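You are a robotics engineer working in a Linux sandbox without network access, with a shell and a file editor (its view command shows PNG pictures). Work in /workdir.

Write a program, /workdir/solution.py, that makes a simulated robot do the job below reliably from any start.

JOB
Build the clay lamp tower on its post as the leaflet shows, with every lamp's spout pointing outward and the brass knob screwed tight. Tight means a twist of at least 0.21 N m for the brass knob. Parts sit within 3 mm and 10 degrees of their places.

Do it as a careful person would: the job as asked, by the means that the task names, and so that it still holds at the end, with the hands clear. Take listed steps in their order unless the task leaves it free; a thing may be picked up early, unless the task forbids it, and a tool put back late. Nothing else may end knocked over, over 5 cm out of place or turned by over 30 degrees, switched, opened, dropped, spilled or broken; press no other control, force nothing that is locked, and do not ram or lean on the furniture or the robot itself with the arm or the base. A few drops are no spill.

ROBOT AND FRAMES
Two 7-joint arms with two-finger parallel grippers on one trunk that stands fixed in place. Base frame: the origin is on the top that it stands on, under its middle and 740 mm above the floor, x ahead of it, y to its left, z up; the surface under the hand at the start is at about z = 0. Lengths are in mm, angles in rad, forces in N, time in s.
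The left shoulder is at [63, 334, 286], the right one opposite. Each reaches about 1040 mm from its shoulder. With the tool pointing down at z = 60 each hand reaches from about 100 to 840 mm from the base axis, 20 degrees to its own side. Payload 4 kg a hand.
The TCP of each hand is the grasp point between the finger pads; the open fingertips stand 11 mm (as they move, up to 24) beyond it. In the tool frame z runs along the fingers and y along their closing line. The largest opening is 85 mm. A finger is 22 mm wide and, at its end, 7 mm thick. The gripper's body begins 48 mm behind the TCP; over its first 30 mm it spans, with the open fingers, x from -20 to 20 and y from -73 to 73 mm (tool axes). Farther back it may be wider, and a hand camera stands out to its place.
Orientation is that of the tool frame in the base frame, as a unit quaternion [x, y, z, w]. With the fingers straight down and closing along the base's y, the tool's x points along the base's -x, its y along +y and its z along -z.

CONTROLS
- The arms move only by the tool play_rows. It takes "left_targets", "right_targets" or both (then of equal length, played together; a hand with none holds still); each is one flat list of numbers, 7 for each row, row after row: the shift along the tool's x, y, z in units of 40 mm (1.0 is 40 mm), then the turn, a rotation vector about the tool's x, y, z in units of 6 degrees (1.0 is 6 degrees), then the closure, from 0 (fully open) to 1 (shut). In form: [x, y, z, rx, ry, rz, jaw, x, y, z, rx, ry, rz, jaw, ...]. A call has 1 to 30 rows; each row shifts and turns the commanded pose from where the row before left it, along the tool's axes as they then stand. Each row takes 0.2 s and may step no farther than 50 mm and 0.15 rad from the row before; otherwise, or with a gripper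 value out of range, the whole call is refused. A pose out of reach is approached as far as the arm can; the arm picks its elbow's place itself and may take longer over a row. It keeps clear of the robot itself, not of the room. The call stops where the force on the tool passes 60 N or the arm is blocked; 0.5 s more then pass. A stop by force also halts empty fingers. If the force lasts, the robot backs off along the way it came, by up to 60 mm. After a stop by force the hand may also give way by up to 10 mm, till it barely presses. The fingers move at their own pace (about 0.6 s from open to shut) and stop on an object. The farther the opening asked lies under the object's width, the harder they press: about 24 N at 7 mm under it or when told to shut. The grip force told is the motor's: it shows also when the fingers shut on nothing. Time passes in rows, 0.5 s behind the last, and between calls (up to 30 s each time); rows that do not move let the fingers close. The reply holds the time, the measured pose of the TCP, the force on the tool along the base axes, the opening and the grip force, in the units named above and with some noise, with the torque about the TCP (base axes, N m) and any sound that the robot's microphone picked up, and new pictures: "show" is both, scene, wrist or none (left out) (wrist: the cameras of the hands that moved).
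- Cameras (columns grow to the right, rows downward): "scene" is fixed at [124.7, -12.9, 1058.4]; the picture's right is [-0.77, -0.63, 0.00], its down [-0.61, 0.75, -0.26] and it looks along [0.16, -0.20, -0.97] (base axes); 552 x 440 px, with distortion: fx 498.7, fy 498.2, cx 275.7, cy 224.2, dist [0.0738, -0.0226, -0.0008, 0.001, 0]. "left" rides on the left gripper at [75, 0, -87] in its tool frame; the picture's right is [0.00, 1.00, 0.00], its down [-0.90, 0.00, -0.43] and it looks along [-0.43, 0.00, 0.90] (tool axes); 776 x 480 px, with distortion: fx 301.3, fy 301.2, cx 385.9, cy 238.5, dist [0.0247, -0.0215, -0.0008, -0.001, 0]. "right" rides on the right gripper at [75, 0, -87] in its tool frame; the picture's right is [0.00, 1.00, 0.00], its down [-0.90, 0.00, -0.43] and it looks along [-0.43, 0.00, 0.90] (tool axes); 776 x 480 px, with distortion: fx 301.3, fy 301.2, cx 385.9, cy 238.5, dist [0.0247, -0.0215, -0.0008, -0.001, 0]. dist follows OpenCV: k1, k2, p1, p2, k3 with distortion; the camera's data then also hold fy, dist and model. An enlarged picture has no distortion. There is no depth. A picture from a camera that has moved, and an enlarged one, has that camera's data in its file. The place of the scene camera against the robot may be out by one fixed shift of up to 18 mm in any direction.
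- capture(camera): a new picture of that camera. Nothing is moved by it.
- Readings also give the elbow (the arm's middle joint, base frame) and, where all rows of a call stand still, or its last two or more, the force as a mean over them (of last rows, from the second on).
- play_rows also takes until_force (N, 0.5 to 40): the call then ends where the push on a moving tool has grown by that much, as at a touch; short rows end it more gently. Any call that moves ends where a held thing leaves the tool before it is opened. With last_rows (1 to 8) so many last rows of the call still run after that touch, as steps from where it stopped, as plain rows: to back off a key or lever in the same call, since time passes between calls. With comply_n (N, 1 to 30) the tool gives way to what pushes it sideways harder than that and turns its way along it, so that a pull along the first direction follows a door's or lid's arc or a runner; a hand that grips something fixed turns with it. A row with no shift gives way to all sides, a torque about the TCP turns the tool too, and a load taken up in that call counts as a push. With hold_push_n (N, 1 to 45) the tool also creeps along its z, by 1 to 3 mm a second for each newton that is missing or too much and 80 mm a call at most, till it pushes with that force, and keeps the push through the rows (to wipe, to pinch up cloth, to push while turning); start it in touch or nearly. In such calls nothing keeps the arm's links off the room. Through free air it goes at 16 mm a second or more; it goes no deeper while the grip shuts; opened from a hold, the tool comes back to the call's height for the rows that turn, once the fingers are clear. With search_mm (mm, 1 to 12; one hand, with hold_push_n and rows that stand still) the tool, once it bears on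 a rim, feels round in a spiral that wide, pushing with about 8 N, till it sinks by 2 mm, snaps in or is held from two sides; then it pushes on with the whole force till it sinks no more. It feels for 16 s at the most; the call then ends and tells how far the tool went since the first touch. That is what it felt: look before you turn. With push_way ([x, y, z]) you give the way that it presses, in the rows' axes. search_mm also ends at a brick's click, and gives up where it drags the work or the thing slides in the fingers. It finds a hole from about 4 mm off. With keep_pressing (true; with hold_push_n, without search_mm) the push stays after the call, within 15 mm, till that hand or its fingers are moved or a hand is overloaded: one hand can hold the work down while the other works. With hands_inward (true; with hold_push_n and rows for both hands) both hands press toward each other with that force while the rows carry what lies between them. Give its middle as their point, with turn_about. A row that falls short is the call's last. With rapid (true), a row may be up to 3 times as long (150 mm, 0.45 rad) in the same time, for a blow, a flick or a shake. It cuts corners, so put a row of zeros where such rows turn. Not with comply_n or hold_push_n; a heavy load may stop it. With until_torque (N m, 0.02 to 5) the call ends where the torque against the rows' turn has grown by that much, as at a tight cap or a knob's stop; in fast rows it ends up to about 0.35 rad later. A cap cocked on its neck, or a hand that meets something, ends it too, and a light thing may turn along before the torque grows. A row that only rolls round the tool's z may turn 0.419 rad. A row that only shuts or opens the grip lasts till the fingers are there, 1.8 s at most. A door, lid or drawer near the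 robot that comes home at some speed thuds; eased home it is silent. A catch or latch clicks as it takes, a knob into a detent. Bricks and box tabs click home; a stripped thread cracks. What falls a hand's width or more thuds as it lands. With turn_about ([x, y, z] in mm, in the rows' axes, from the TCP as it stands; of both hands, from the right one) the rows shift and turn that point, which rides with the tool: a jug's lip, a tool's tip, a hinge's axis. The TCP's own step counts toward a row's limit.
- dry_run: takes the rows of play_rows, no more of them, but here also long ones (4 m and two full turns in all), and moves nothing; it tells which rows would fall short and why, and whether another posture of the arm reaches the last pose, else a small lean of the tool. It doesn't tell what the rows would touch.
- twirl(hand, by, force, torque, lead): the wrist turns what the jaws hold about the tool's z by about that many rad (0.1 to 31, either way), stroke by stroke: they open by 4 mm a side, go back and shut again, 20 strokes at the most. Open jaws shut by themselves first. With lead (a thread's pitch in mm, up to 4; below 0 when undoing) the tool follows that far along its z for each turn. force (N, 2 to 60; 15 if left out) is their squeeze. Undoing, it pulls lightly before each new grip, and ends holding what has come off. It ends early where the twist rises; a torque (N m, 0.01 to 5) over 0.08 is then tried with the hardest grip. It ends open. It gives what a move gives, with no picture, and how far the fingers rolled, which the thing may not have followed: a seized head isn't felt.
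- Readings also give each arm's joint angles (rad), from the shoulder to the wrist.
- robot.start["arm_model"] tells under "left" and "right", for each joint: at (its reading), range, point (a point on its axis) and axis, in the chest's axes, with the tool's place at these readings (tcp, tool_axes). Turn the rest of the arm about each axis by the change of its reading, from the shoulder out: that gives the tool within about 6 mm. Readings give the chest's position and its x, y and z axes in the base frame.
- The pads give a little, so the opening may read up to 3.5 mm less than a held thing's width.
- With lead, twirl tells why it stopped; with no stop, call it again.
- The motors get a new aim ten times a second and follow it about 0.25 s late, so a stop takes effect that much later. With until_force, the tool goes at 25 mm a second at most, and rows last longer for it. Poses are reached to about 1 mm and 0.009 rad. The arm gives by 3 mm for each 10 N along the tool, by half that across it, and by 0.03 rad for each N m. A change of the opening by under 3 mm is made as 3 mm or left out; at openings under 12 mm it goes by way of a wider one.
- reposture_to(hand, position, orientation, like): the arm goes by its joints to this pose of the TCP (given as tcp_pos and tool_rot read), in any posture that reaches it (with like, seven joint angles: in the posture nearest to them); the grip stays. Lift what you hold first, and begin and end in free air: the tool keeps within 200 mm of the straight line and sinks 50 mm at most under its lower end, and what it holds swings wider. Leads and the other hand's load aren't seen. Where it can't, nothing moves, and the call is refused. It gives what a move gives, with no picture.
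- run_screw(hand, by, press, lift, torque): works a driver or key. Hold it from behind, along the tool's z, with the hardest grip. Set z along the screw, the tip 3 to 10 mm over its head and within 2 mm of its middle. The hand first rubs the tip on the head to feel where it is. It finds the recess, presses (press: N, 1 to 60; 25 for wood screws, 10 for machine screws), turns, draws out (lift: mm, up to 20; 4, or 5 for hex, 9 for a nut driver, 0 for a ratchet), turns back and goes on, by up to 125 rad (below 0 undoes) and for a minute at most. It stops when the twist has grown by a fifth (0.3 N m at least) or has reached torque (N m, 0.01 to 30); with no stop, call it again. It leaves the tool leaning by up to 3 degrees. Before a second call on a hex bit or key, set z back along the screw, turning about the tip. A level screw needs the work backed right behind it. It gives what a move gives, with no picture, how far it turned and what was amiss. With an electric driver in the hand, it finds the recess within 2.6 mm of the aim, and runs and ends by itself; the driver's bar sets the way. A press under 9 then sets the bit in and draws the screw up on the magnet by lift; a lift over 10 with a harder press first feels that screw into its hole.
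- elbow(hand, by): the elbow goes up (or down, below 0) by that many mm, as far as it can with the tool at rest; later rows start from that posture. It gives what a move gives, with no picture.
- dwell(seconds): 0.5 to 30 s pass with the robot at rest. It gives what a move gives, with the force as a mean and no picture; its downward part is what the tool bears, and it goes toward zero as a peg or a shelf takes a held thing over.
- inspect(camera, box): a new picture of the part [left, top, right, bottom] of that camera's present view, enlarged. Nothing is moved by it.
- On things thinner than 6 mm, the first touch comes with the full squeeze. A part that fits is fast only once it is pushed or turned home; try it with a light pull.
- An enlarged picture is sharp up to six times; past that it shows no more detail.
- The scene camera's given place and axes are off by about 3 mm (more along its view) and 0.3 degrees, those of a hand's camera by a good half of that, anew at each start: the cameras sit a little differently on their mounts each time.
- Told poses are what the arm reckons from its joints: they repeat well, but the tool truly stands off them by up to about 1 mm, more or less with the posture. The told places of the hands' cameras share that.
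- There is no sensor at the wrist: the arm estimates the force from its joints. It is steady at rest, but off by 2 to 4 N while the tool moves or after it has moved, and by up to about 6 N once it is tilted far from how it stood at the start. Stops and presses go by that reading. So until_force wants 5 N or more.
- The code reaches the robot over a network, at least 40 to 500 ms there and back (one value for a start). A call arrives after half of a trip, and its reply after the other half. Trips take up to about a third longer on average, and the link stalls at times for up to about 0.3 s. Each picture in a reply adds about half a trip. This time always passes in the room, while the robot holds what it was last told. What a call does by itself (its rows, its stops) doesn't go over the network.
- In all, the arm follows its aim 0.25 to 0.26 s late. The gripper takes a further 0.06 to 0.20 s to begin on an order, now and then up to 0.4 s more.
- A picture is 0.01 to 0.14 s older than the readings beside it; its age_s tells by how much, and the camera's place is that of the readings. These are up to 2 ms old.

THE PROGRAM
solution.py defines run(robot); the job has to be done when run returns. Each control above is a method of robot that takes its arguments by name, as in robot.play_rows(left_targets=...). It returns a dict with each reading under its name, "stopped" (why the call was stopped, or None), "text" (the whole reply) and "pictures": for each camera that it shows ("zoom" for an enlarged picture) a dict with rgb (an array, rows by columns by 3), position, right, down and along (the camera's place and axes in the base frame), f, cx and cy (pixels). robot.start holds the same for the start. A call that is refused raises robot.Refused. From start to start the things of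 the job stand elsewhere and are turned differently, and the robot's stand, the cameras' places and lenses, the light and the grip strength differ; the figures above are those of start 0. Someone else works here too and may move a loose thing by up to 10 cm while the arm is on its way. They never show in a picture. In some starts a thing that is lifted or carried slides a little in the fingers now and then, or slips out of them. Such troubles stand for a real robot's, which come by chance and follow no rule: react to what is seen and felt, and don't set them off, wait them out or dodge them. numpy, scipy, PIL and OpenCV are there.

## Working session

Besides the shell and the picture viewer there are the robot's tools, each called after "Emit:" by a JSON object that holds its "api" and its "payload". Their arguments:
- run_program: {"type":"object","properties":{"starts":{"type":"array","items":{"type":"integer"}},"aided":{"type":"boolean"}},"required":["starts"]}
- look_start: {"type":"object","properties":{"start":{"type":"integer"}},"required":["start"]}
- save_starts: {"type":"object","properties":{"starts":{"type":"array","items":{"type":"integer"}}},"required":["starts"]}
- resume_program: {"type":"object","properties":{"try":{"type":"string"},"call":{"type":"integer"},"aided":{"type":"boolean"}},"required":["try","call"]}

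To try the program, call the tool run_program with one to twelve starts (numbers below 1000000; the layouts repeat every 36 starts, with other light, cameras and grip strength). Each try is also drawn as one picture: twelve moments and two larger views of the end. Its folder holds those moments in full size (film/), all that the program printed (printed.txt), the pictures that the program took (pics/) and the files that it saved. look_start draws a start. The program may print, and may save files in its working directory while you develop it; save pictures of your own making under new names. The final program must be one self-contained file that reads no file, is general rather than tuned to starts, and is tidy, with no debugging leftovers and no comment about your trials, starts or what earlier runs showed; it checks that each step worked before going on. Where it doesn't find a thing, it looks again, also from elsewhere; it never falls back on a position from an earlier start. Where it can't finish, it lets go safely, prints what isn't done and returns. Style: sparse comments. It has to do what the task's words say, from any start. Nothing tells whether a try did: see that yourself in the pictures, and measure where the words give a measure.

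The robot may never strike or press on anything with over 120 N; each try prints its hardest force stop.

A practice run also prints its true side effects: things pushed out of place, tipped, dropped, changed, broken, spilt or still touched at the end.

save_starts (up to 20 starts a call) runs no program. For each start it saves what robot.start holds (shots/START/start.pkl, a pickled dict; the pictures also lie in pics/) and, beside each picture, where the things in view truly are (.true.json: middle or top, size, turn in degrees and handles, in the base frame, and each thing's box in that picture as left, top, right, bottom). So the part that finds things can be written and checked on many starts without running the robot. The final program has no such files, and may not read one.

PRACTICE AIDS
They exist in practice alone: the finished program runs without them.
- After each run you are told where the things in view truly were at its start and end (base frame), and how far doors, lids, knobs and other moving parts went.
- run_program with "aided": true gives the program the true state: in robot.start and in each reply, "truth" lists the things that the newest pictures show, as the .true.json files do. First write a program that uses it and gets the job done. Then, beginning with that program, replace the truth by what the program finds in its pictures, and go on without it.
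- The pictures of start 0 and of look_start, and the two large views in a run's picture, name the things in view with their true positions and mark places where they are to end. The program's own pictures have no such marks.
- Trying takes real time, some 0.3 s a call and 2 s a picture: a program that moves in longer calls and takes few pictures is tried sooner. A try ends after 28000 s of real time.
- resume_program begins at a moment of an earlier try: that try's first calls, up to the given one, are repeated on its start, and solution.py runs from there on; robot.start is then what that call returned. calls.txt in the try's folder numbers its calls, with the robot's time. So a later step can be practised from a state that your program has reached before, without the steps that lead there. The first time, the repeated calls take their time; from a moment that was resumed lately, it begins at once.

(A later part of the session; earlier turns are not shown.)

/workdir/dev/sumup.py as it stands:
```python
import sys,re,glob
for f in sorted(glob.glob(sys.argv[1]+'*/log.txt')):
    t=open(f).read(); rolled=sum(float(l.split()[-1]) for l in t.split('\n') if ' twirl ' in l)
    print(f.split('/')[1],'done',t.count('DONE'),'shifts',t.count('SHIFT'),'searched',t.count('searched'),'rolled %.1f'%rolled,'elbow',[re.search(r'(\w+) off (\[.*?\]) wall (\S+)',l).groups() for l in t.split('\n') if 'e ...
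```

Emit:
{"api": "run_program", "payload": {"starts": [116,80,112,114,115,117,120,125,126,127,129,131], "aided": true}}

```text
start 116: the program ran to its end; ended at 1183 s after 864 calls; force stops 0; side effects: none; picture: runs/030_start116/film.png
truly, at the start (base frame, mm): lamp tower foot middle [215.0, 15.0, 97.0], turned -83.0 degrees; short bead middle [360.0, 89.0, 20.0], turned -176.0 degrees; wide tier middle [402.0, 354.0, 28.0], turned -170.0 degrees; red oil lamp middle [151.0, 163.0, 25.0], turned 169.0 degrees; red oil lamp middle [184.0, 241.0, 25.0], turned -110.0 degrees; red oil lamp middle [136.0, 325.0, 17.0], turned -161.0 degrees; red oil lamp middle [279.0, 156.0, 25.0], turned -100.0 degrees; tall bead middle [369.0, -119.0, 35.0], turned 138.0 degrees; narrow tier middle [400.0, -322.0, 28.0], turned -84.0 degrees; yellow oil lamp middle [154.0, -120.0, 25.0], turned -140.0 degrees; yellow oil lamp middle [150.0, -210.0, 25.0], turned 145.0 degrees; yellow oil lamp middle [188.0, -304.0, 25.0], turned -60.0 degrees; yellow oil lamp middle [279.0, -134.0, 25.0], turned -100.0 degrees; brass knob middle [171.0, -403.0, 15.0], turned -143.0 degrees; wide tier board middle [288.0, 260.0, 6.0], turned -90.0 degrees; leaflet middle [560.0, -16.0, 133.0], turned -95.0 degrees
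truly, at the end (base frame, mm): lamp tower foot middle [214.0, 14.0, 97.0], turned -83.0 degrees; short bead middle [214.0, 13.0, 54.0], turned -106.0 degrees; wide tier middle [214.0, 14.0, 84.0], turned -83.0 degrees; red oil lamp middle [205.0, 93.0, 81.0], turned -173.0 degrees; red oil lamp middle [223.0, -66.0, 81.0], turned 7.0 degrees; red oil lamp middle [293.0, 23.0, 81.0], turned 94.0 degrees; red oil lamp middle [134.0, 4.0, 81.0], turned -84.0 degrees; tall bead middle [214.0, 13.0, 123.0], turned 168.0 degrees; narrow tier middle [214.0, 14.0, 162.0], turned 5.0 degrees; yellow oil lamp middle [168.0, 53.0, 159.0], turned -130.0 degrees; yellow oil lamp middle [253.0, 60.0, 159.0], turned 142.0 degrees; yellow oil lamp middle [262.0, -26.0, 159.0], turned 52.0 degrees; yellow oil lamp middle [175.0, -32.0, 159.0], turned -40.0 degrees; brass knob middle [214.0, 14.0, 199.0], turned -12.0 degrees; cloth middle [276.0, 602.0, 26.0], its own corners [[272.0, 603.0, 1.0], [232.0, 695.0, 10.0], [225.0, 553.0, 16.0], [220.0, 499.0, 1.0]], 20% lying open; narrow tier board middle [288.0, -240.0, 6.0], turned -90.0 degrees

start 80: the program ran to its end; ended at 1202 s after 861 calls; force stops 0; side effects: none; picture: runs/030_start80/film.png
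truly, at the start (base frame, mm): lamp tower foot middle [215.0, 15.0, 97.0], turned -83.0 degrees; short bead middle [360.0, 89.0, 20.0], turned -176.0 degrees; wide tier middle [402.0, 354.0, 28.0], turned -170.0 degrees; red oil lamp middle [151.0, 163.0, 25.0], turned 169.0 degrees; red oil lamp middle [184.0, 241.0, 25.0], turned -110.0 degrees; red oil lamp middle [136.0, 325.0, 17.0], turned -161.0 degrees; red oil lamp middle [279.0, 156.0, 25.0], turned -100.0 degrees; tall bead middle [369.0, -119.0, 35.0], turned 138.0 degrees; narrow tier middle [400.0, -322.0, 28.0], turned -84.0 degrees; yellow oil lamp middle [154.0, -120.0, 25.0], turned -140.0 degrees; yellow oil lamp middle [150.0, -210.0, 25.0], turned 145.0 degrees; yellow oil lamp middle [188.0, -304.0, 25.0], turned -60.0 degrees; yellow oil lamp middle [279.0, -134.0, 25.0], turned -100.0 degrees; brass knob middle [171.0, -403.0, 15.0], turned -143.0 degrees; leaflet middle [560.0, -16.0, 133.0], turned -95.0 degrees; wide tier board middle [288.0, 260.0, 6.0], turned -90.0 degrees
truly, at the end (base frame, mm): lamp tower foot middle [215.0, 15.0, 97.0], turned -83.0 degrees; short bead middle [216.0, 16.0, 54.0], turned -68.0 degrees; wide tier middle [215.0, 15.0, 84.0], turned 97.0 degrees; red oil lamp middle [295.0, 26.0, 81.0], turned 98.0 degrees; red oil lamp middle [205.0, 94.0, 81.0], turned -172.0 degrees; red oil lamp middle [136.0, 6.0, 81.0], turned -83.0 degrees; red oil lamp middle [225.0, -64.0, 81.0], turned 4.0 degrees; tall bead middle [215.0, 16.0, 123.0], turned 168.0 degrees; narrow tier middle [215.0, 15.0, 162.0], turned 7.0 degrees; yellow oil lamp middle [168.0, 52.0, 159.0], turned -128.0 degrees; yellow oil lamp middle [252.0, 63.0, 159.0], turned 143.0 degrees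; yellow oil lamp middle [178.0, -33.0, 159.0], turned -38.0 degrees; yellow oil lamp middle [263.0, -22.0, 159.0], turned 52.0 degrees; brass knob middle [215.0, 15.0, 199.0], turned 45.0 degrees; cloth middle [276.0, 602.0, 26.0], its own corners [[272.0, 603.0, 1.0], [232.0, 695.0, 10.0], [225.0, 553.0, 16.0], [220.0, 499.0, 1.0]], 20% lying open; narrow tier board middle [288.0, -240.0, 6.0], turned -90.0 degrees

start 112: the program ran to its end; ended at 1384 s after 776 calls; force stops 0; side effects: none; picture: runs/030_start112/film.png
truly, at the start (base frame, mm): lamp tower foot middle [422.0, -197.0, 97.0], turned -94.0 degrees; short bead middle [490.0, -42.0, 26.0], turned -89.0 degrees; wide tier middle [432.0, 97.0, 28.0], turned -44.0 degrees; red oil lamp middle [291.0, -42.0, 25.0], turned -74.0 degrees; red oil lamp middle [285.0, 41.0, 25.0], turned -109.0 degrees; red oil lamp middle [236.0, 158.0, 19.0], turned 100.0 degrees; red oil lamp middle [381.0, -43.0, 25.0], turned -99.0 degrees; tall bead middle [460.0, -381.0, 35.0], turned -15.0 degrees; narrow tier middle [449.0, -524.0, 28.0], turned -14.0 degrees; yellow oil lamp middle [278.0, -321.0, 25.0], turned 160.0 degrees; yellow oil lamp middle [272.0, -415.0, 25.0], turned -114.0 degrees; yellow oil lamp middle [269.0, -501.0, 25.0], turned -64.0 degrees; yellow oil lamp middle [372.0, -338.0, 25.0], turned -104.0 degrees; brass knob middle [268.0, -622.0, 11.0], turned -39.0 degrees; narrow tier board middle [374.0, -444.0, 6.0], turned -94.0 degrees; leaflet middle [669.0, -258.0, 133.0], turned -94.0 degrees
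truly, at the end (base frame, mm): lamp tower foot middle [422.0, -197.0, 97.0], turned -94.0 degrees; short bead middle [423.0, -197.0, 54.0], turned -89.0 degrees; wide tier middle [423.0, -197.0, 84.0], turned -96.0 degrees; red oil lamp middle [344.0, -188.0, 81.0], turned -96.0 degrees; red oil lamp middle [503.0, -205.0, 81.0], turned 84.0 degrees; red oil lamp middle [414.0, -276.0, 81.0], turned -6.0 degrees; red oil lamp middle [431.0, -117.0, 81.0], turned 175.0 degrees; tall bead middle [423.0, -197.0, 123.0], turned 74.0 degrees; narrow tier middle [422.0, -197.0, 162.0], turned 85.0 degrees; yellow oil lamp middle [384.0, -149.0, 159.0], turned -140.0 degrees; yellow oil lamp middle [375.0, -236.0, 159.0], turned -51.0 degrees; yellow oil lamp middle [461.0, -243.0, 159.0], turned 40.0 degrees; yellow oil lamp middle [469.0, -157.0, 159.0], turned 129.0 degrees; brass knob middle [422.0, -197.0, 199.0], turned -47.0 degrees; cloth middle [376.0, 402.0, 26.0], its own corners [[372.0, 403.0, 1.0], [333.0, 495.0, 10.0], [325.0, 353.0, 16.0], [320.0, 299.0, 1.0]], 20% lying open; narrow tier board middle [374.0, -444.0, 6.0], turned -94.0 degrees

start 114: the program ran to its end; ended at 1377 s after 824 calls; force stops 0; side effects: none; picture: runs/030_start114/film.png
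truly, at the start (base frame, mm): lamp tower foot middle [366.0, -140.0, 97.0], turned -97.0 degrees; short bead middle [420.0, 17.0, 26.0], turned -89.0 degrees; wide tier middle [362.0, 156.0, 28.0], turned -44.0 degrees; red oil lamp middle [221.0, 18.0, 25.0], turned -74.0 degrees; red oil lamp middle [214.0, 100.0, 25.0], turned -109.0 degrees; red oil lamp middle [216.0, 179.0, 25.0], turned -59.0 degrees; red oil lamp middle [311.0, 16.0, 25.0], turned -99.0 degrees; tall bead middle [409.0, -306.0, 35.0], turned -47.0 degrees; narrow tier middle [441.0, -476.0, 28.0], turned 106.0 degrees; yellow oil lamp middle [228.0, -366.0, 25.0], turned 41.0 degrees; yellow oil lamp middle [321.0, -443.0, 25.0], turned 100.0 degrees; yellow oil lamp middle [185.0, -453.0, 13.0], turned -84.0 degrees; yellow oil lamp middle [333.0, -319.0, 25.0], turned -116.0 degrees; brass knob middle [273.0, -523.0, 27.0], turned -44.0 degrees; wide tier board middle [318.0, 120.0, 6.0], turned -89.0 degrees; leaflet middle [613.0, -129.0, 133.0], turned -91.0 degrees
truly, at the end (base frame, mm): lamp tower foot middle [366.0, -140.0, 97.0], turned -98.0 degrees; short bead middle [365.0, -139.0, 54.0], turned -90.0 degrees; wide tier middle [366.0, -140.0, 84.0], turned -6.0 degrees; red oil lamp middle [374.0, -60.0, 81.0], turned 172.0 degrees; red oil lamp middle [286.0, -131.0, 81.0], turned -96.0 degrees; red oil lamp middle [445.0, -148.0, 81.0], turned 83.0 degrees; red oil lamp middle [357.0, -219.0, 81.0], turned -6.0 degrees; tall bead middle [366.0, -139.0, 123.0], turned -48.0 degrees; narrow tier middle [366.0, -139.0, 162.0], turned 172.0 degrees; yellow oil lamp middle [329.0, -91.0, 159.0], turned -143.0 degrees; yellow oil lamp middle [404.0, -187.0, 159.0], turned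 38.0 degrees; yellow oil lamp middle [415.0, -102.0, 159.0], turned 126.0 degrees; yellow oil lamp middle [319.0, -177.0, 159.0], turned -53.0 degrees; brass knob middle [366.0, -140.0, 199.0], turned 123.0 degrees; cloth middle [326.0, 452.0, 26.0], its own corners [[322.0, 453.0, 1.0], [283.0, 545.0, 10.0], [275.0, 403.0, 16.0], [270.0, 349.0, 1.0]], 20% lying open; narrow tier board middle [343.0, -388.0, 6.0], turned -91.0 degrees
Trouble: the yellow lamp has been moved

start 115: the program ran to its end; ended at 1332 s after 790 calls; force stops 0; side effects: none; picture: runs/030_start115/film.png
truly, at the start (base frame, mm): lamp tower foot middle [441.0, -185.0, 97.0], turned 10.0 degrees; short bead middle [488.0, -45.0, 26.0], turned -90.0 degrees; wide tier middle [433.0, 95.0, 28.0], turned -45.0 degrees; red oil lamp middle [251.0, -74.0, 25.0], turned 19.0 degrees; red oil lamp middle [238.0, 3.0, 19.0], turned 86.0 degrees; red oil lamp middle [247.0, 183.0, 25.0], turned -23.0 degrees; red oil lamp middle [379.0, -44.0, 25.0], turned -100.0 degrees; tall bead middle [485.0, -361.0, 35.0], turned -153.0 degrees; narrow tier middle [466.0, -496.0, 28.0], turned 165.0 degrees; yellow oil lamp middle [264.0, -340.0, 25.0], turned 154.0 degrees; yellow oil lamp middle [263.0, -426.0, 25.0], turned 172.0 degrees; yellow oil lamp middle [336.0, -444.0, 25.0], turned -46.0 degrees; yellow oil lamp middle [389.0, -352.0, 25.0], turned -105.0 degrees; brass knob middle [325.0, -552.0, 27.0], turned -48.0 degrees; narrow tier board middle [389.0, -458.0, 6.0], turned -95.0 degrees; wide tier board middle [388.0, 60.0, 6.0], turned -90.0 degrees
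truly, at the end (base frame, mm): lamp tower foot middle [441.0, -185.0, 97.0], turned 10.0 degrees; short bead middle [441.0, -184.0, 54.0], turned -120.0 degrees; wide tier middle [441.0, -185.0, 84.0], turned -82.0 degrees; red oil lamp middle [361.0, -196.0, 81.0], turned -81.0 degrees; red oil lamp middle [452.0, -264.0, 81.0], turned 10.0 degrees; red oil lamp middle [429.0, -105.0, 81.0], turned -172.0 degrees; red oil lamp middle [519.0, -173.0, 81.0], turned 98.0 degrees; tall bead middle [441.0, -185.0, 123.0], turned -122.0 degrees; narrow tier middle [440.0, -185.0, 162.0], turned -170.0 degrees; yellow oil lamp middle [475.0, -136.0, 159.0], turned 145.0 degrees; yellow oil lamp middle [390.0, -150.0, 159.0], turned -125.0 degrees; yellow oil lamp middle [490.0, -220.0, 159.0], turned 57.0 degrees; yellow oil lamp middle [405.0, -236.0, 159.0], turned -33.0 degrees; brass knob middle [441.0, -185.0, 199.0], turned -151.0 degrees; cloth middle [376.0, 402.0, 26.0], its own corners [[372.0, 403.0, 1.0], [333.0, 495.0, 10.0], [325.0, 353.0, 16.0], [320.0, 299.0, 1.0]], 20% lying open; leaflet middle [130.0, -944.0, 513.0], turned -180.0 degrees
Trouble: the brass knob slipped from the fingers

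start 117: the program ran to its end; ended at 1042 s after 729 calls; force stops 0; side effects: none; picture: runs/030_start117/film.png
truly, at the start (base frame, mm): lamp tower foot middle [444.0, -196.0, 97.0], turned -95.0 degrees; short bead middle [493.0, -18.0, 26.0], turned 172.0 degrees; wide tier middle [479.0, 160.0, 28.0], turned 8.0 degrees; red oil lamp middle [282.0, -29.0, 25.0], turned -111.0 degrees; red oil lamp middle [282.0, 64.0, 25.0], turned -113.0 degrees; red oil lamp middle [289.0, 142.0, 25.0], turned -63.0 degrees; red oil lamp middle [382.0, -41.0, 25.0], turned -116.0 degrees; tall bead middle [568.0, -506.0, 20.0], turned -93.0 degrees; narrow tier middle [433.0, -475.0, 28.0], turned -90.0 degrees; yellow oil lamp middle [299.0, -315.0, 25.0], turned 158.0 degrees; yellow oil lamp middle [284.0, -419.0, 25.0], turned -110.0 degrees; yellow oil lamp middle [248.0, -521.0, 25.0], turned -125.0 degrees; yellow oil lamp middle [414.0, -339.0, 25.0], turned -162.0 degrees; brass knob middle [343.0, -555.0, 33.0], turned 90.0 degrees; wide tier board middle [387.0, 77.0, 6.0], turned -93.0 degrees; narrow tier board middle [388.0, -440.0, 6.0], turned -90.0 degrees
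truly, at the end (base frame, mm): lamp tower foot middle [444.0, -196.0, 97.0], turned -95.0 degrees; short bead middle [443.0, -197.0, 54.0], turned 173.0 degrees; wide tier middle [444.0, -197.0, 84.0], turned -6.0 degrees; red oil lamp middle [523.0, -205.0, 81.0], turned 84.0 degrees; red oil lamp middle [452.0, -117.0, 81.0], turned 174.0 degrees; red oil lamp middle [365.0, -188.0, 81.0], turned -96.0 degrees; red oil lamp middle [436.0, -276.0, 81.0], turned -7.0 degrees; tall bead middle [444.0, -197.0, 123.0], turned 101.0 degrees; narrow tier middle [444.0, -197.0, 162.0], turned -8.0 degrees; yellow oil lamp middle [408.0, -149.0, 159.0], turned -142.0 degrees; yellow oil lamp middle [481.0, -245.0, 159.0], turned 37.0 degrees; yellow oil lamp middle [396.0, -234.0, 159.0], turned -53.0 degrees; yellow oil lamp middle [492.0, -160.0, 159.0], turned 128.0 degrees; brass knob middle [444.0, -196.0, 199.0], turned 135.0 degrees; cloth middle [376.0, 402.0, 26.0], its own corners [[372.0, 403.0, 1.0], [333.0, 495.0, 10.0], [325.0, 353.0, 16.0], [320.0, 299.0, 1.0]], 20% lying open; narrow tier board middle [388.0, -440.0, 6.0], turned -90.0 degrees

start 120: the program ran to its end; ended at 1294 s after 791 calls; force stops 0; side effects: none; picture: runs/030_start120/film.png
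truly, at the start (base frame, mm): lamp tower foot middle [394.0, -190.0, 97.0], turned -93.0 degrees; short bead middle [477.0, -57.0, 26.0], turned -90.0 degrees; wide tier middle [422.0, 83.0, 28.0], turned -45.0 degrees; red oil lamp middle [278.0, -52.0, 25.0], turned -75.0 degrees; red oil lamp middle [273.0, 30.0, 25.0], turned -110.0 degrees; red oil lamp middle [277.0, 109.0, 25.0], turned -60.0 degrees; red oil lamp middle [368.0, -56.0, 25.0], turned -100.0 degrees; tall bead middle [474.0, -376.0, 35.0], turned -32.0 degrees; narrow tier middle [424.0, -488.0, 28.0], turned 159.0 degrees; yellow oil lamp middle [274.0, -338.0, 25.0], turned -79.0 degrees; yellow oil lamp middle [263.0, -416.0, 25.0], turned -114.0 degrees; yellow oil lamp middle [261.0, -501.0, 25.0], turned -64.0 degrees; yellow oil lamp middle [394.0, -319.0, 25.0], turned -102.0 degrees; brass knob middle [236.0, -624.0, 11.0], turned 13.0 degrees; leaflet middle [669.0, -122.0, 133.0], turned -88.0 degrees; narrow tier board middle [365.0, -444.0, 6.0], turned -94.0 degrees
truly, at the end (base frame, mm): lamp tower foot middle [394.0, -189.0, 97.0], turned -93.0 degrees; short bead middle [394.0, -189.0, 54.0], turned -60.0 degrees; wide tier middle [394.0, -189.0, 84.0], turned -94.0 degrees; red oil lamp middle [475.0, -194.0, 81.0], turned 87.0 degrees; red oil lamp middle [315.0, -184.0, 81.0], turned -94.0 degrees; red oil lamp middle [399.0, -110.0, 81.0], turned 178.0 degrees; red oil lamp middle [389.0, -269.0, 81.0], turned -4.0 degrees; tall bead middle [394.0, -189.0, 123.0], turned 0.0 degrees; narrow tier middle [394.0, -189.0, 162.0], turned 176.0 degrees; yellow oil lamp middle [354.0, -142.0, 159.0], turned -139.0 degrees; yellow oil lamp middle [348.0, -228.0, 159.0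], turned -49.0 degrees; yellow oil lamp middle [434.0, -234.0, 159.0], turned 41.0 degrees; yellow oil lamp middle [441.0, -149.0, 159.0], turned 132.0 degrees; brass knob middle [394.0, -189.0, 199.0], turned 36.0 degrees; cloth middle [376.0, 402.0, 26.0], its own corners [[373.0, 403.0, 1.0], [333.0, 495.0, 10.0], [325.0, 352.0, 16.0], [321.0, 299.0, 1.0]], 20% lying open; leaflet middle [130.0, -944.0, 513.0], turned -180.0 degrees
Trouble: the yellow lamp has been moved

start 125: the program ran to its end; ended at 1084 s after 737 calls; force stops 0; side effects: none; picture: runs/030_start125/film.png
truly, at the start (base frame, mm): lamp tower foot middle [425.0, -193.0, 97.0], turned -91.0 degrees; short bead middle [453.0, -68.0, 26.0], turned -93.0 degrees; wide tier middle [425.0, 102.0, 28.0], turned -40.0 degrees; red oil lamp middle [293.0, -45.0, 25.0], turned -70.0 degrees; red oil lamp middle [281.0, 37.0, 25.0], turned -105.0 degrees; red oil lamp middle [243.0, 133.0, 25.0], turned 179.0 degrees; red oil lamp middle [383.0, -41.0, 25.0], turned -95.0 degrees; tall bead middle [505.0, -371.0, 35.0], turned -109.0 degrees; narrow tier middle [462.0, -530.0, 28.0], turned -65.0 degrees; yellow oil lamp middle [288.0, -341.0, 25.0], turned -77.0 degrees; yellow oil lamp middle [280.0, -419.0, 25.0], turned -112.0 degrees; yellow oil lamp middle [280.0, -504.0, 25.0], turned -62.0 degrees; yellow oil lamp middle [426.0, -372.0, 25.0], turned 46.0 degrees; brass knob middle [333.0, -557.0, 33.0], turned 88.0 degrees; leaflet middle [670.0, -187.0, 133.0], turned -91.0 degrees; narrow tier board middle [383.0, -444.0, 6.0], turned -92.0 degrees
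truly, at the end (base frame, mm): lamp tower foot middle [423.0, -194.0, 97.0], turned -91.0 degrees; short bead middle [424.0, -193.0, 54.0], turned -122.0 degrees; wide tier middle [423.0, -193.0, 84.0], turned -1.0 degrees; red oil lamp middle [343.0, -191.0, 81.0], turned -91.0 degrees; red oil lamp middle [502.0, -194.0, 81.0], turned 89.0 degrees; red oil lamp middle [424.0, -113.0, 81.0], turned 179.0 degrees; red oil lamp middle [421.0, -273.0, 81.0], turned -3.0 degrees; tall bead middle [423.0, -194.0, 123.0], turned -79.0 degrees; narrow tier middle [423.0, -193.0, 162.0], turned -1.0 degrees; yellow oil lamp middle [378.0, -235.0, 159.0], turned -47.0 degrees; yellow oil lamp middle [381.0, -150.0, 159.0], turned -133.0 degrees; yellow oil lamp middle [467.0, -151.0, 159.0], turned 132.0 degrees; yellow oil lamp middle [464.0, -238.0, 159.0], turned 44.0 degrees; brass knob middle [423.0, -194.0, 199.0], turned 125.0 degrees; cloth middle [376.0, 402.0, 26.0], its own corners [[372.0, 403.0, 1.0], [333.0, 495.0, 10.0], [325.0, 353.0, 16.0], [320.0, 299.0, 1.0]], 20% lying open; narrow tier board middle [383.0, -444.0, 6.0], turned -92.0 degrees

start 126: the program ran to its end; ended at 1043 s after 774 calls; force stops 0; side effects: none; picture: runs/030_start126/film.png
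truly, at the start (base frame, mm): lamp tower foot middle [398.0, -190.0, 97.0], turned -90.0 degrees; short bead middle [483.0, -36.0, 26.0], turned -94.0 degrees; wide tier middle [451.0, 143.0, 28.0], turned -90.0 degrees; red oil lamp middle [279.0, -33.0, 25.0], turned 79.0 degrees; red oil lamp middle [286.0, 65.0, 25.0], turned -114.0 degrees; red oil lamp middle [280.0, 160.0, 25.0], turned 44.0 degrees; red oil lamp middle [361.0, -54.0, 25.0], turned 97.0 degrees; tall bead middle [507.0, -356.0, 35.0], turned -179.0 degrees; narrow tier middle [430.0, -472.0, 28.0], turned -93.0 degrees; yellow oil lamp middle [280.0, -314.0, 25.0], turned 170.0 degrees; yellow oil lamp middle [252.0, -418.0, 25.0], turned -126.0 degrees; yellow oil lamp middle [249.0, -515.0, 25.0], turned -8.0 degrees; yellow oil lamp middle [400.0, -338.0, 25.0], turned -152.0 degrees; brass knob middle [373.0, -569.0, 27.0], turned 162.0 degrees; leaflet middle [677.0, -231.0, 133.0], turned -89.0 degrees; narrow tier board middle [388.0, -435.0, 6.0], turned -93.0 degrees
truly, at the end (base frame, mm): lamp tower foot middle [398.0, -190.0, 97.0], turned -90.0 degrees; short bead middle [398.0, -190.0, 54.0], turned -64.0 degrees; wide tier middle [398.0, -190.0, 84.0], turned -89.0 degrees; red oil lamp middle [478.0, -188.0, 81.0], turned 91.0 degrees; red oil lamp middle [396.0, -110.0, 81.0], turned -179.0 degrees; red oil lamp middle [400.0, -270.0, 81.0], turned 1.0 degrees; red oil lamp middle [318.0, -192.0, 81.0], turned -89.0 degrees; tall bead middle [398.0, -189.0, 123.0], turned -149.0 degrees; narrow tier middle [398.0, -190.0, 162.0], turned -90.0 degrees; yellow oil lamp middle [355.0, -148.0, 159.0], turned -135.0 degrees; yellow oil lamp middle [355.0, -234.0, 159.0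], turned -45.0 degrees; yellow oil lamp middle [441.0, -233.0, 159.0], turned 46.0 degrees; yellow oil lamp middle [442.0, -147.0, 159.0], turned 135.0 degrees; brass knob middle [398.0, -190.0, 199.0], turned -6.0 degrees; cloth middle [376.0, 402.0, 26.0], its own corners [[372.0, 403.0, 1.0], [333.0, 495.0, 10.0], [325.0, 353.0, 16.0], [320.0, 299.0, 1.0]], 20% lying open; narrow tier board middle [388.0, -435.0, 6.0], turned -93.0 degrees
Trouble: the brass knob is not where it was

start 127: the program ran to its end; ended at 1449 s after 993 calls; force stops 0; side effects: none; picture: runs/030_start127/film.png
truly, at the start (base frame, mm): lamp tower foot middle [421.0, -178.0, 97.0], turned 94.0 degrees; short bead middle [472.0, -14.0, 26.0], turned -60.0 degrees; wide tier middle [499.0, 152.0, 28.0], turned -79.0 degrees; red oil lamp middle [289.0, -41.0, 25.0], turned -75.0 degrees; red oil lamp middle [321.0, 31.0, 25.0], turned 79.0 degrees; red oil lamp middle [251.0, 169.0, 25.0], turned 166.0 degrees; red oil lamp middle [379.0, -44.0, 25.0], turned -100.0 degrees; tall bead middle [465.0, -314.0, 35.0], turned -2.0 degrees; narrow tier middle [393.0, -476.0, 28.0], turned 10.0 degrees; yellow oil lamp middle [272.0, -340.0, 25.0], turned 162.0 degrees; yellow oil lamp middle [240.0, -436.0, 18.0], turned 45.0 degrees; yellow oil lamp middle [269.0, -527.0, 25.0], turned -73.0 degrees; yellow oil lamp middle [404.0, -355.0, 25.0], turned -4.0 degrees; brass knob middle [475.0, -583.0, 27.0], turned -17.0 degrees; narrow tier board middle [391.0, -444.0, 6.0], turned -90.0 degrees; wide tier board middle [388.0, 60.0, 6.0], turned -90.0 degrees
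truly, at the end (base frame, mm): lamp tower foot middle [421.0, -178.0, 97.0], turned 89.0 degrees; short bead middle [421.0, -179.0, 54.0], turned -38.0 degrees; wide tier middle [420.0, -178.0, 84.0], turned -92.0 degrees; red oil lamp middle [340.0, -175.0, 81.0], turned -92.0 degrees; red oil lamp middle [418.0, -258.0, 81.0], turned -2.0 degrees; red oil lamp middle [500.0, -180.0, 81.0], turned 90.0 degrees; red oil lamp middle [423.0, -97.0, 81.0], turned 178.0 degrees; tall bead middle [420.0, -177.0, 123.0], turned 21.0 degrees; narrow tier middle [421.0, -178.0, 162.0], turned 87.0 degrees; yellow oil lamp middle [380.0, -133.0, 159.0], turned -139.0 degrees; yellow oil lamp middle [376.0, -218.0, 159.0], turned -49.0 degrees; yellow oil lamp middle [460.0, -224.0, 159.0], turned 41.0 degrees; yellow oil lamp middle [465.0, -138.0, 159.0], turned 132.0 degrees; brass knob middle [421.0, -178.0, 199.0], turned -68.0 degrees; cloth middle [376.0, 402.0, 26.0], its own corners [[373.0, 403.0, 1.0], [333.0, 495.0, 10.0], [325.0, 352.0, 16.0], [321.0, 299.0, 1.0]], 20% lying open; narrow tier board middle [391.0, -444.0, 6.0], turned -90.0 degrees
Trouble: the short bead slipped from the fingers
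Trouble: the tall bead slipped from the fingers
Trouble: the yellow lamp has been moved
Trouble: the brass knob slipped from the fingers

start 129: the program ran to its end; ended at 1306 s after 737 calls; force stops 0; side effects: none; picture: runs/030_start129/film.png
truly, at the start (base frame, mm): lamp tower foot middle [390.0, -181.0, 97.0], turned -95.0 degrees; short bead middle [485.0, -38.0, 26.0], turned -90.0 degrees; wide tier middle [430.0, 102.0, 28.0], turned -45.0 degrees; red oil lamp middle [286.0, -35.0, 25.0], turned -75.0 degrees; red oil lamp middle [281.0, 48.0, 25.0], turned -110.0 degrees; red oil lamp middle [249.0, 161.0, 25.0], turned 173.0 degrees; red oil lamp middle [376.0, -38.0, 25.0], turned -100.0 degrees; tall bead middle [462.0, -343.0, 35.0], turned -95.0 degrees; narrow tier middle [405.0, -496.0, 28.0], turned 38.0 degrees; yellow oil lamp middle [264.0, -331.0, 25.0], turned -80.0 degrees; yellow oil lamp middle [252.0, -408.0, 25.0], turned -115.0 degrees; yellow oil lamp middle [273.0, -504.0, 25.0], turned 95.0 degrees; yellow oil lamp middle [354.0, -333.0, 25.0], turned -105.0 degrees; brass knob middle [261.0, -618.0, 11.0], turned -146.0 degrees; wide tier board middle [385.0, 67.0, 6.0], turned -90.0 degrees; narrow tier board middle [353.0, -439.0, 6.0], turned -95.0 degrees
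truly, at the end (base frame, mm): lamp tower foot middle [390.0, -181.0, 97.0], turned -95.0 degrees; short bead middle [390.0, -181.0, 54.0], turned -90.0 degrees; wide tier middle [390.0, -181.0, 84.0], turned -5.0 degrees; red oil lamp middle [310.0, -174.0, 81.0], turned -94.0 degrees; red oil lamp middle [470.0, -189.0, 81.0], turned 86.0 degrees; red oil lamp middle [397.0, -102.0, 81.0], turned 175.0 degrees; red oil lamp middle [382.0, -261.0, 81.0], turned -5.0 degrees; tall bead middle [390.0, -182.0, 123.0], turned -65.0 degrees; narrow tier middle [390.0, -181.0, 162.0], turned 85.0 degrees; yellow oil lamp middle [351.0, -135.0, 159.0], turned -141.0 degrees; yellow oil lamp middle [343.0, -221.0, 159.0], turned -50.0 degrees; yellow oil lamp middle [436.0, -143.0, 159.0], turned 130.0 degrees; yellow oil lamp middle [429.0, -228.0, 159.0], turned 40.0 degrees; brass knob middle [390.0, -181.0, 199.0], turned 117.0 degrees; cloth middle [376.0, 402.0, 26.0], its own corners [[372.0, 403.0, 1.0], [333.0, 495.0, 10.0], [325.0, 353.0, 16.0], [320.0, 299.0, 1.0]], 20% lying open; narrow tier board middle [353.0, -439.0, 6.0], turned -95.0 degrees

start 131: the program ran to its end; ended at 1157 s after 866 calls; force stops 0; side effects: none; picture: runs/030_start131/film.png
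truly, at the start (base frame, mm): lamp tower foot middle [378.0, -180.0, 97.0], turned -93.0 degrees; short bead middle [438.0, -45.0, 26.0], turned -90.0 degrees; wide tier middle [383.0, 95.0, 28.0], turned -45.0 degrees; red oil lamp middle [239.0, -41.0, 25.0], turned -75.0 degrees; red oil lamp middle [188.0, 35.0, 20.0], turned 91.0 degrees; red oil lamp middle [238.0, 120.0, 25.0], turned -60.0 degrees; red oil lamp middle [329.0, -44.0, 25.0], turned -100.0 degrees; tall bead middle [466.0, -371.0, 35.0], turned -106.0 degrees; narrow tier middle [383.0, -475.0, 28.0], turned -90.0 degrees; yellow oil lamp middle [230.0, -317.0, 25.0], turned 178.0 degrees; yellow oil lamp middle [234.0, -419.0, 25.0], turned -110.0 degrees; yellow oil lamp middle [183.0, -491.0, 14.0], turned -94.0 degrees; yellow oil lamp middle [329.0, -334.0, 25.0], turned -100.0 degrees; brass knob middle [357.0, -610.0, 11.0], turned 45.0 degrees; wide tier board middle [338.0, 60.0, 6.0], turned -90.0 degrees; narrow tier board middle [338.0, -440.0, 6.0], turned -90.0 degrees
truly, at the end (base frame, mm): lamp tower foot middle [379.0, -180.0, 97.0], turned -93.0 degrees; short bead middle [379.0, -179.0, 54.0], turned -61.0 degrees; wide tier middle [379.0, -180.0, 84.0], turned -93.0 degrees; red oil lamp middle [300.0, -176.0, 81.0], turned -93.0 degrees; red oil lamp middle [375.0, -259.0, 81.0], turned -1.0 degrees; red oil lamp middle [383.0, -100.0, 81.0], turned 177.0 degrees; red oil lamp middle [459.0, -184.0, 81.0], turned 86.0 degrees; tall bead middle [378.0, -179.0, 123.0], turned -76.0 degrees; narrow tier middle [379.0, -180.0, 162.0], turned -91.0 degrees; yellow oil lamp middle [337.0, -137.0, 159.0], turned -137.0 degrees; yellow oil lamp middle [335.0, -223.0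, 159.0], turned -46.0 degrees; yellow oil lamp middle [423.0, -138.0, 159.0], turned 133.0 degrees; yellow oil lamp middle [421.0, -224.0, 159.0], turned 44.0 degrees; brass knob middle [379.0, -180.0, 199.0], turned -61.0 degrees; cloth middle [326.0, 402.0, 26.0], its own corners [[323.0, 403.0, 1.0], [283.0, 495.0, 10.0], [275.0, 352.0, 16.0], [271.0, 299.0, 1.0]], 20% lying open; narrow tier board middle [338.0, -440.0, 6.0], turned -90.0 degrees
Trouble: the narrow tier has been moved
```

```bash
cd /workdir; python3 dev/sumup.py runs/030 | cut -c1-230; for s in 115 127 126; do echo == $s; grep -v "look \|unwind\|  ->\|still there\|whole tower" runs/030_start$s/log.txt | grep -B5 "TROUBLE.*\(slip\|not where\)" | cut -c1-175; done
```

```text
030_start112 done 13 shifts 2 searched 0 rolled 37.9 elbow [('right', '[-11.7  37.6  -6.4]', '572'), ('right', '[100.7  98.  -21.1]', '502')] | [] repost 0
030_start114 done 13 shifts 2 searched 1 rolled 37.9 elbow [] | ['he yellow lamp has been moved'] repost 0
030_start115 done 13 shifts 2 searched 0 rolled 37.7 elbow [] | ['he brass knob slipped from the fingers'] repost 0
030_start116 done 13 shifts 4 searched 0 rolled 37.9 elbow [] | [] repost 0
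030_start117 done 13 shifts 1 searched 0 rolled 37.9 elbow [('right', '[-10.   24.5   2.1]', '503')] | [] repost 0
030_start120 done 13 shifts 1 searched 1 rolled 38.0 elbow [] | ['he yellow lamp has been moved'] repost 1
030_start125 done 13 shifts 0 searched 2 rolled 37.8 elbow [] | [] repost 0
030_start126 done 13 shifts 1 searched 0 rolled 37.8 elbow [] | ['he brass knob is not where it was'] repost 0
030_start127 done 13 shifts 2 searched 0 rolled 37.8 elbow [('right', '[-9.4 35.8  1.4]', '492')] | ['he short bead slipped from the fingers', 'he tall bead slipped from the fingers', 'he yellow lamp has been moved', 'he brass kno
030_start129 done 13 shifts 1 searched 0 rolled 37.8 elbow [] | [] repost 0
030_start131 done 13 shifts 3 searched 0 rolled 37.9 elbow [('right', '[-11.6 -21.9  -6.2]', '274')] | ['he narrow tier has been moved'] repost 0
030_start80 done 13 shifts 4 searched 0 rolled 38.1 elbow [] | [] repost 0
== 115
  862 plan brass knob right cost 1.6 SHIFT w30 tilt 90 lean 63 az 0 z 21 | world slant 27 toward -50
  871    confirm d[ 0.2 -0.3 -0.1] r[ 0.1 -0.   0.2] brass knob m0.40 n46 err [-0.3  2.  -0. ] tilt 90/90 dyaw 0.0 #595
  876    confirm d[ 0.3  0.2 -0.1] r[0. 0. 0.] brass knob m1.40 n33 err [-0.5  1.6 -0.1] tilt 90/90 dyaw 0.0 #598
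  878    gripped 30.1 27.3 [ 1.4 -0.3  0.6] [1.6 0.2 2.8]
  881    stopped: the held thing left the tool; the commanded pose is now the  [ 330.9 -545.5  145.9] [ 0.5  0.4 -2.2] 22.0
  881 TROUBLE the brass knob slipped from the fingers
== 127
   87 plan short bead left cost 2.6 direct tilt 0 lean 56 az -120 z 27 | world slant 56 toward -120
   99    confirm d[-0.6 -1.6 -0.9] r[-0. -0.  0.] short bead m0.19 n32 err [ 0.4 -0.6 -0. ] tilt 0/0 dyaw 0.0 #62
  103    confirm d[-0.7 -1.2 -0.9] r[-0.  0.  0.] short bead m0.30 n30 err [ 0.1 -0.3 -0. ] tilt 0/0 dyaw 0.0 #65
  105    gripped 39.2 32.7 [-0.5  0.1  0.7] [-2.1 -0.5  0.8]
  106    stopped: the held thing left the tool; the commanded pose is now the  [476.2  -4.1  65.3] [ 0.8 -1.8  0.7] 30.4
  106 TROUBLE the short bead slipped from the fingers
--
  500 plan tall bead right cost 2.3 direct tilt 0 lean 48 az 75 z 43 | world slant 48 toward 75
  510    confirm d[0.2 0.3 0.3] r[-0. -0.  0.] tall bead m0.15 n32 err [-0.7 -1.1 -0. ] tilt 0/0 dyaw 0.0 #385
  514    confirm d[0.4 0.5 0.5] r[ 0.  0. -0.] tall bead m0.24 n32 err [-0.5 -0.9 -0. ] tilt 0/0 dyaw 0.0 #388
  516    gripped 39.2 33.1 [ 0.5 -0.   1.1] [1.9 0.1 1.9]
  518    stopped: the held thing left the tool; the commanded pose is now the  [ 461.7 -325.6   81.1] [ 1.9 -2.   0.3] 30.8
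  518 TROUBLE the tall bead slipped from the fingers
--
 1022 plan brass knob right cost 1.4 direct tilt 0 lean 0 az -120 z 28 | world slant 0 toward -18
 1030    confirm d[ 0.2 -0.1  0. ] r[0. 0. 0.] brass knob m0.68 n36 err [-0.3 -0.8 -0. ] tilt 0/0 dyaw 0.0 #800
 1034    confirm d[0.  0.1 0. ] r[ 0.  0. -0.] brass knob m0.40 n38 err [-0.5 -0.9 -0. ] tilt 0/0 dyaw 0.0 #803
 1036    gripped 29.6 36.8 [ 0.4 -0.1  0. ] [ 0.  -1.7  0.6]
 1039    stopped: the held thing left the tool; the commanded pose is now the  [ 389.9 -422.1  151.8] [-0.1 -1.7  2. ] 21.6
 1039 TROUBLE the brass knob slipped from the fingers
== 126
  634    over the mouth [ 0.6  0.9 13.9] [-0.1 -0.   0.3] [ 1.   1.9 -0.1]
  636    lowered [-0.6  0.1 -0.7] [-0.1  0.1 -0.2] [1.  2.1 0. ] 47.6
  642    verify d[-0.1 -1.1 -0.6] r[-0.4  0.4  0.1] yellow lamp m0.24 n27 err [-0.4 -1.4 -0.2] tilt 1/0 dyaw 0.5 #576
  642 DONE yellow lamp real 944 rss 495
  651    examine brass knob m2.90 n39 err [34.4 12.5 22. ] tilt 0/115 dyaw 0.0 #586
  651 TROUBLE the brass knob is not where it was
```

```bash
cd /workdir && cat build.sh && wc -l src/* && ls runs | tail -20
```

```text
#!/bin/sh
cd /workdir
parts="src/15_parts.py src/30_vision.py src/20_arm.py src/35_table.py src/40_plan.py src/50_job.py"
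if [ "$1" = final ]; then cat src/10_geom.py $parts | grep -v '# dev$' > solution.py
else cat src/10_geom.py src/05_dev.py $parts $1 > solution.py; fi
python3 -m py_compile solution.py && wc -l solution.py
    97 src/05_dev.py
    95 src/10_geom.py
    89 src/15_parts.py
   212 src/20_arm.py
   309 src/30_vision.py
   205 src/35_table.py
   223 src/40_plan.py
   553 src/50_job.py
  1783 total
028_start80
028_start82
028_start83
028_start87
028_start92
028_start94
028_start96
029_start80
030_start112
030_start114
030_start115
030_start116
030_start117
030_start120
030_start125
030_start126
030_start127
030_start129
030_start131
030_start80
```

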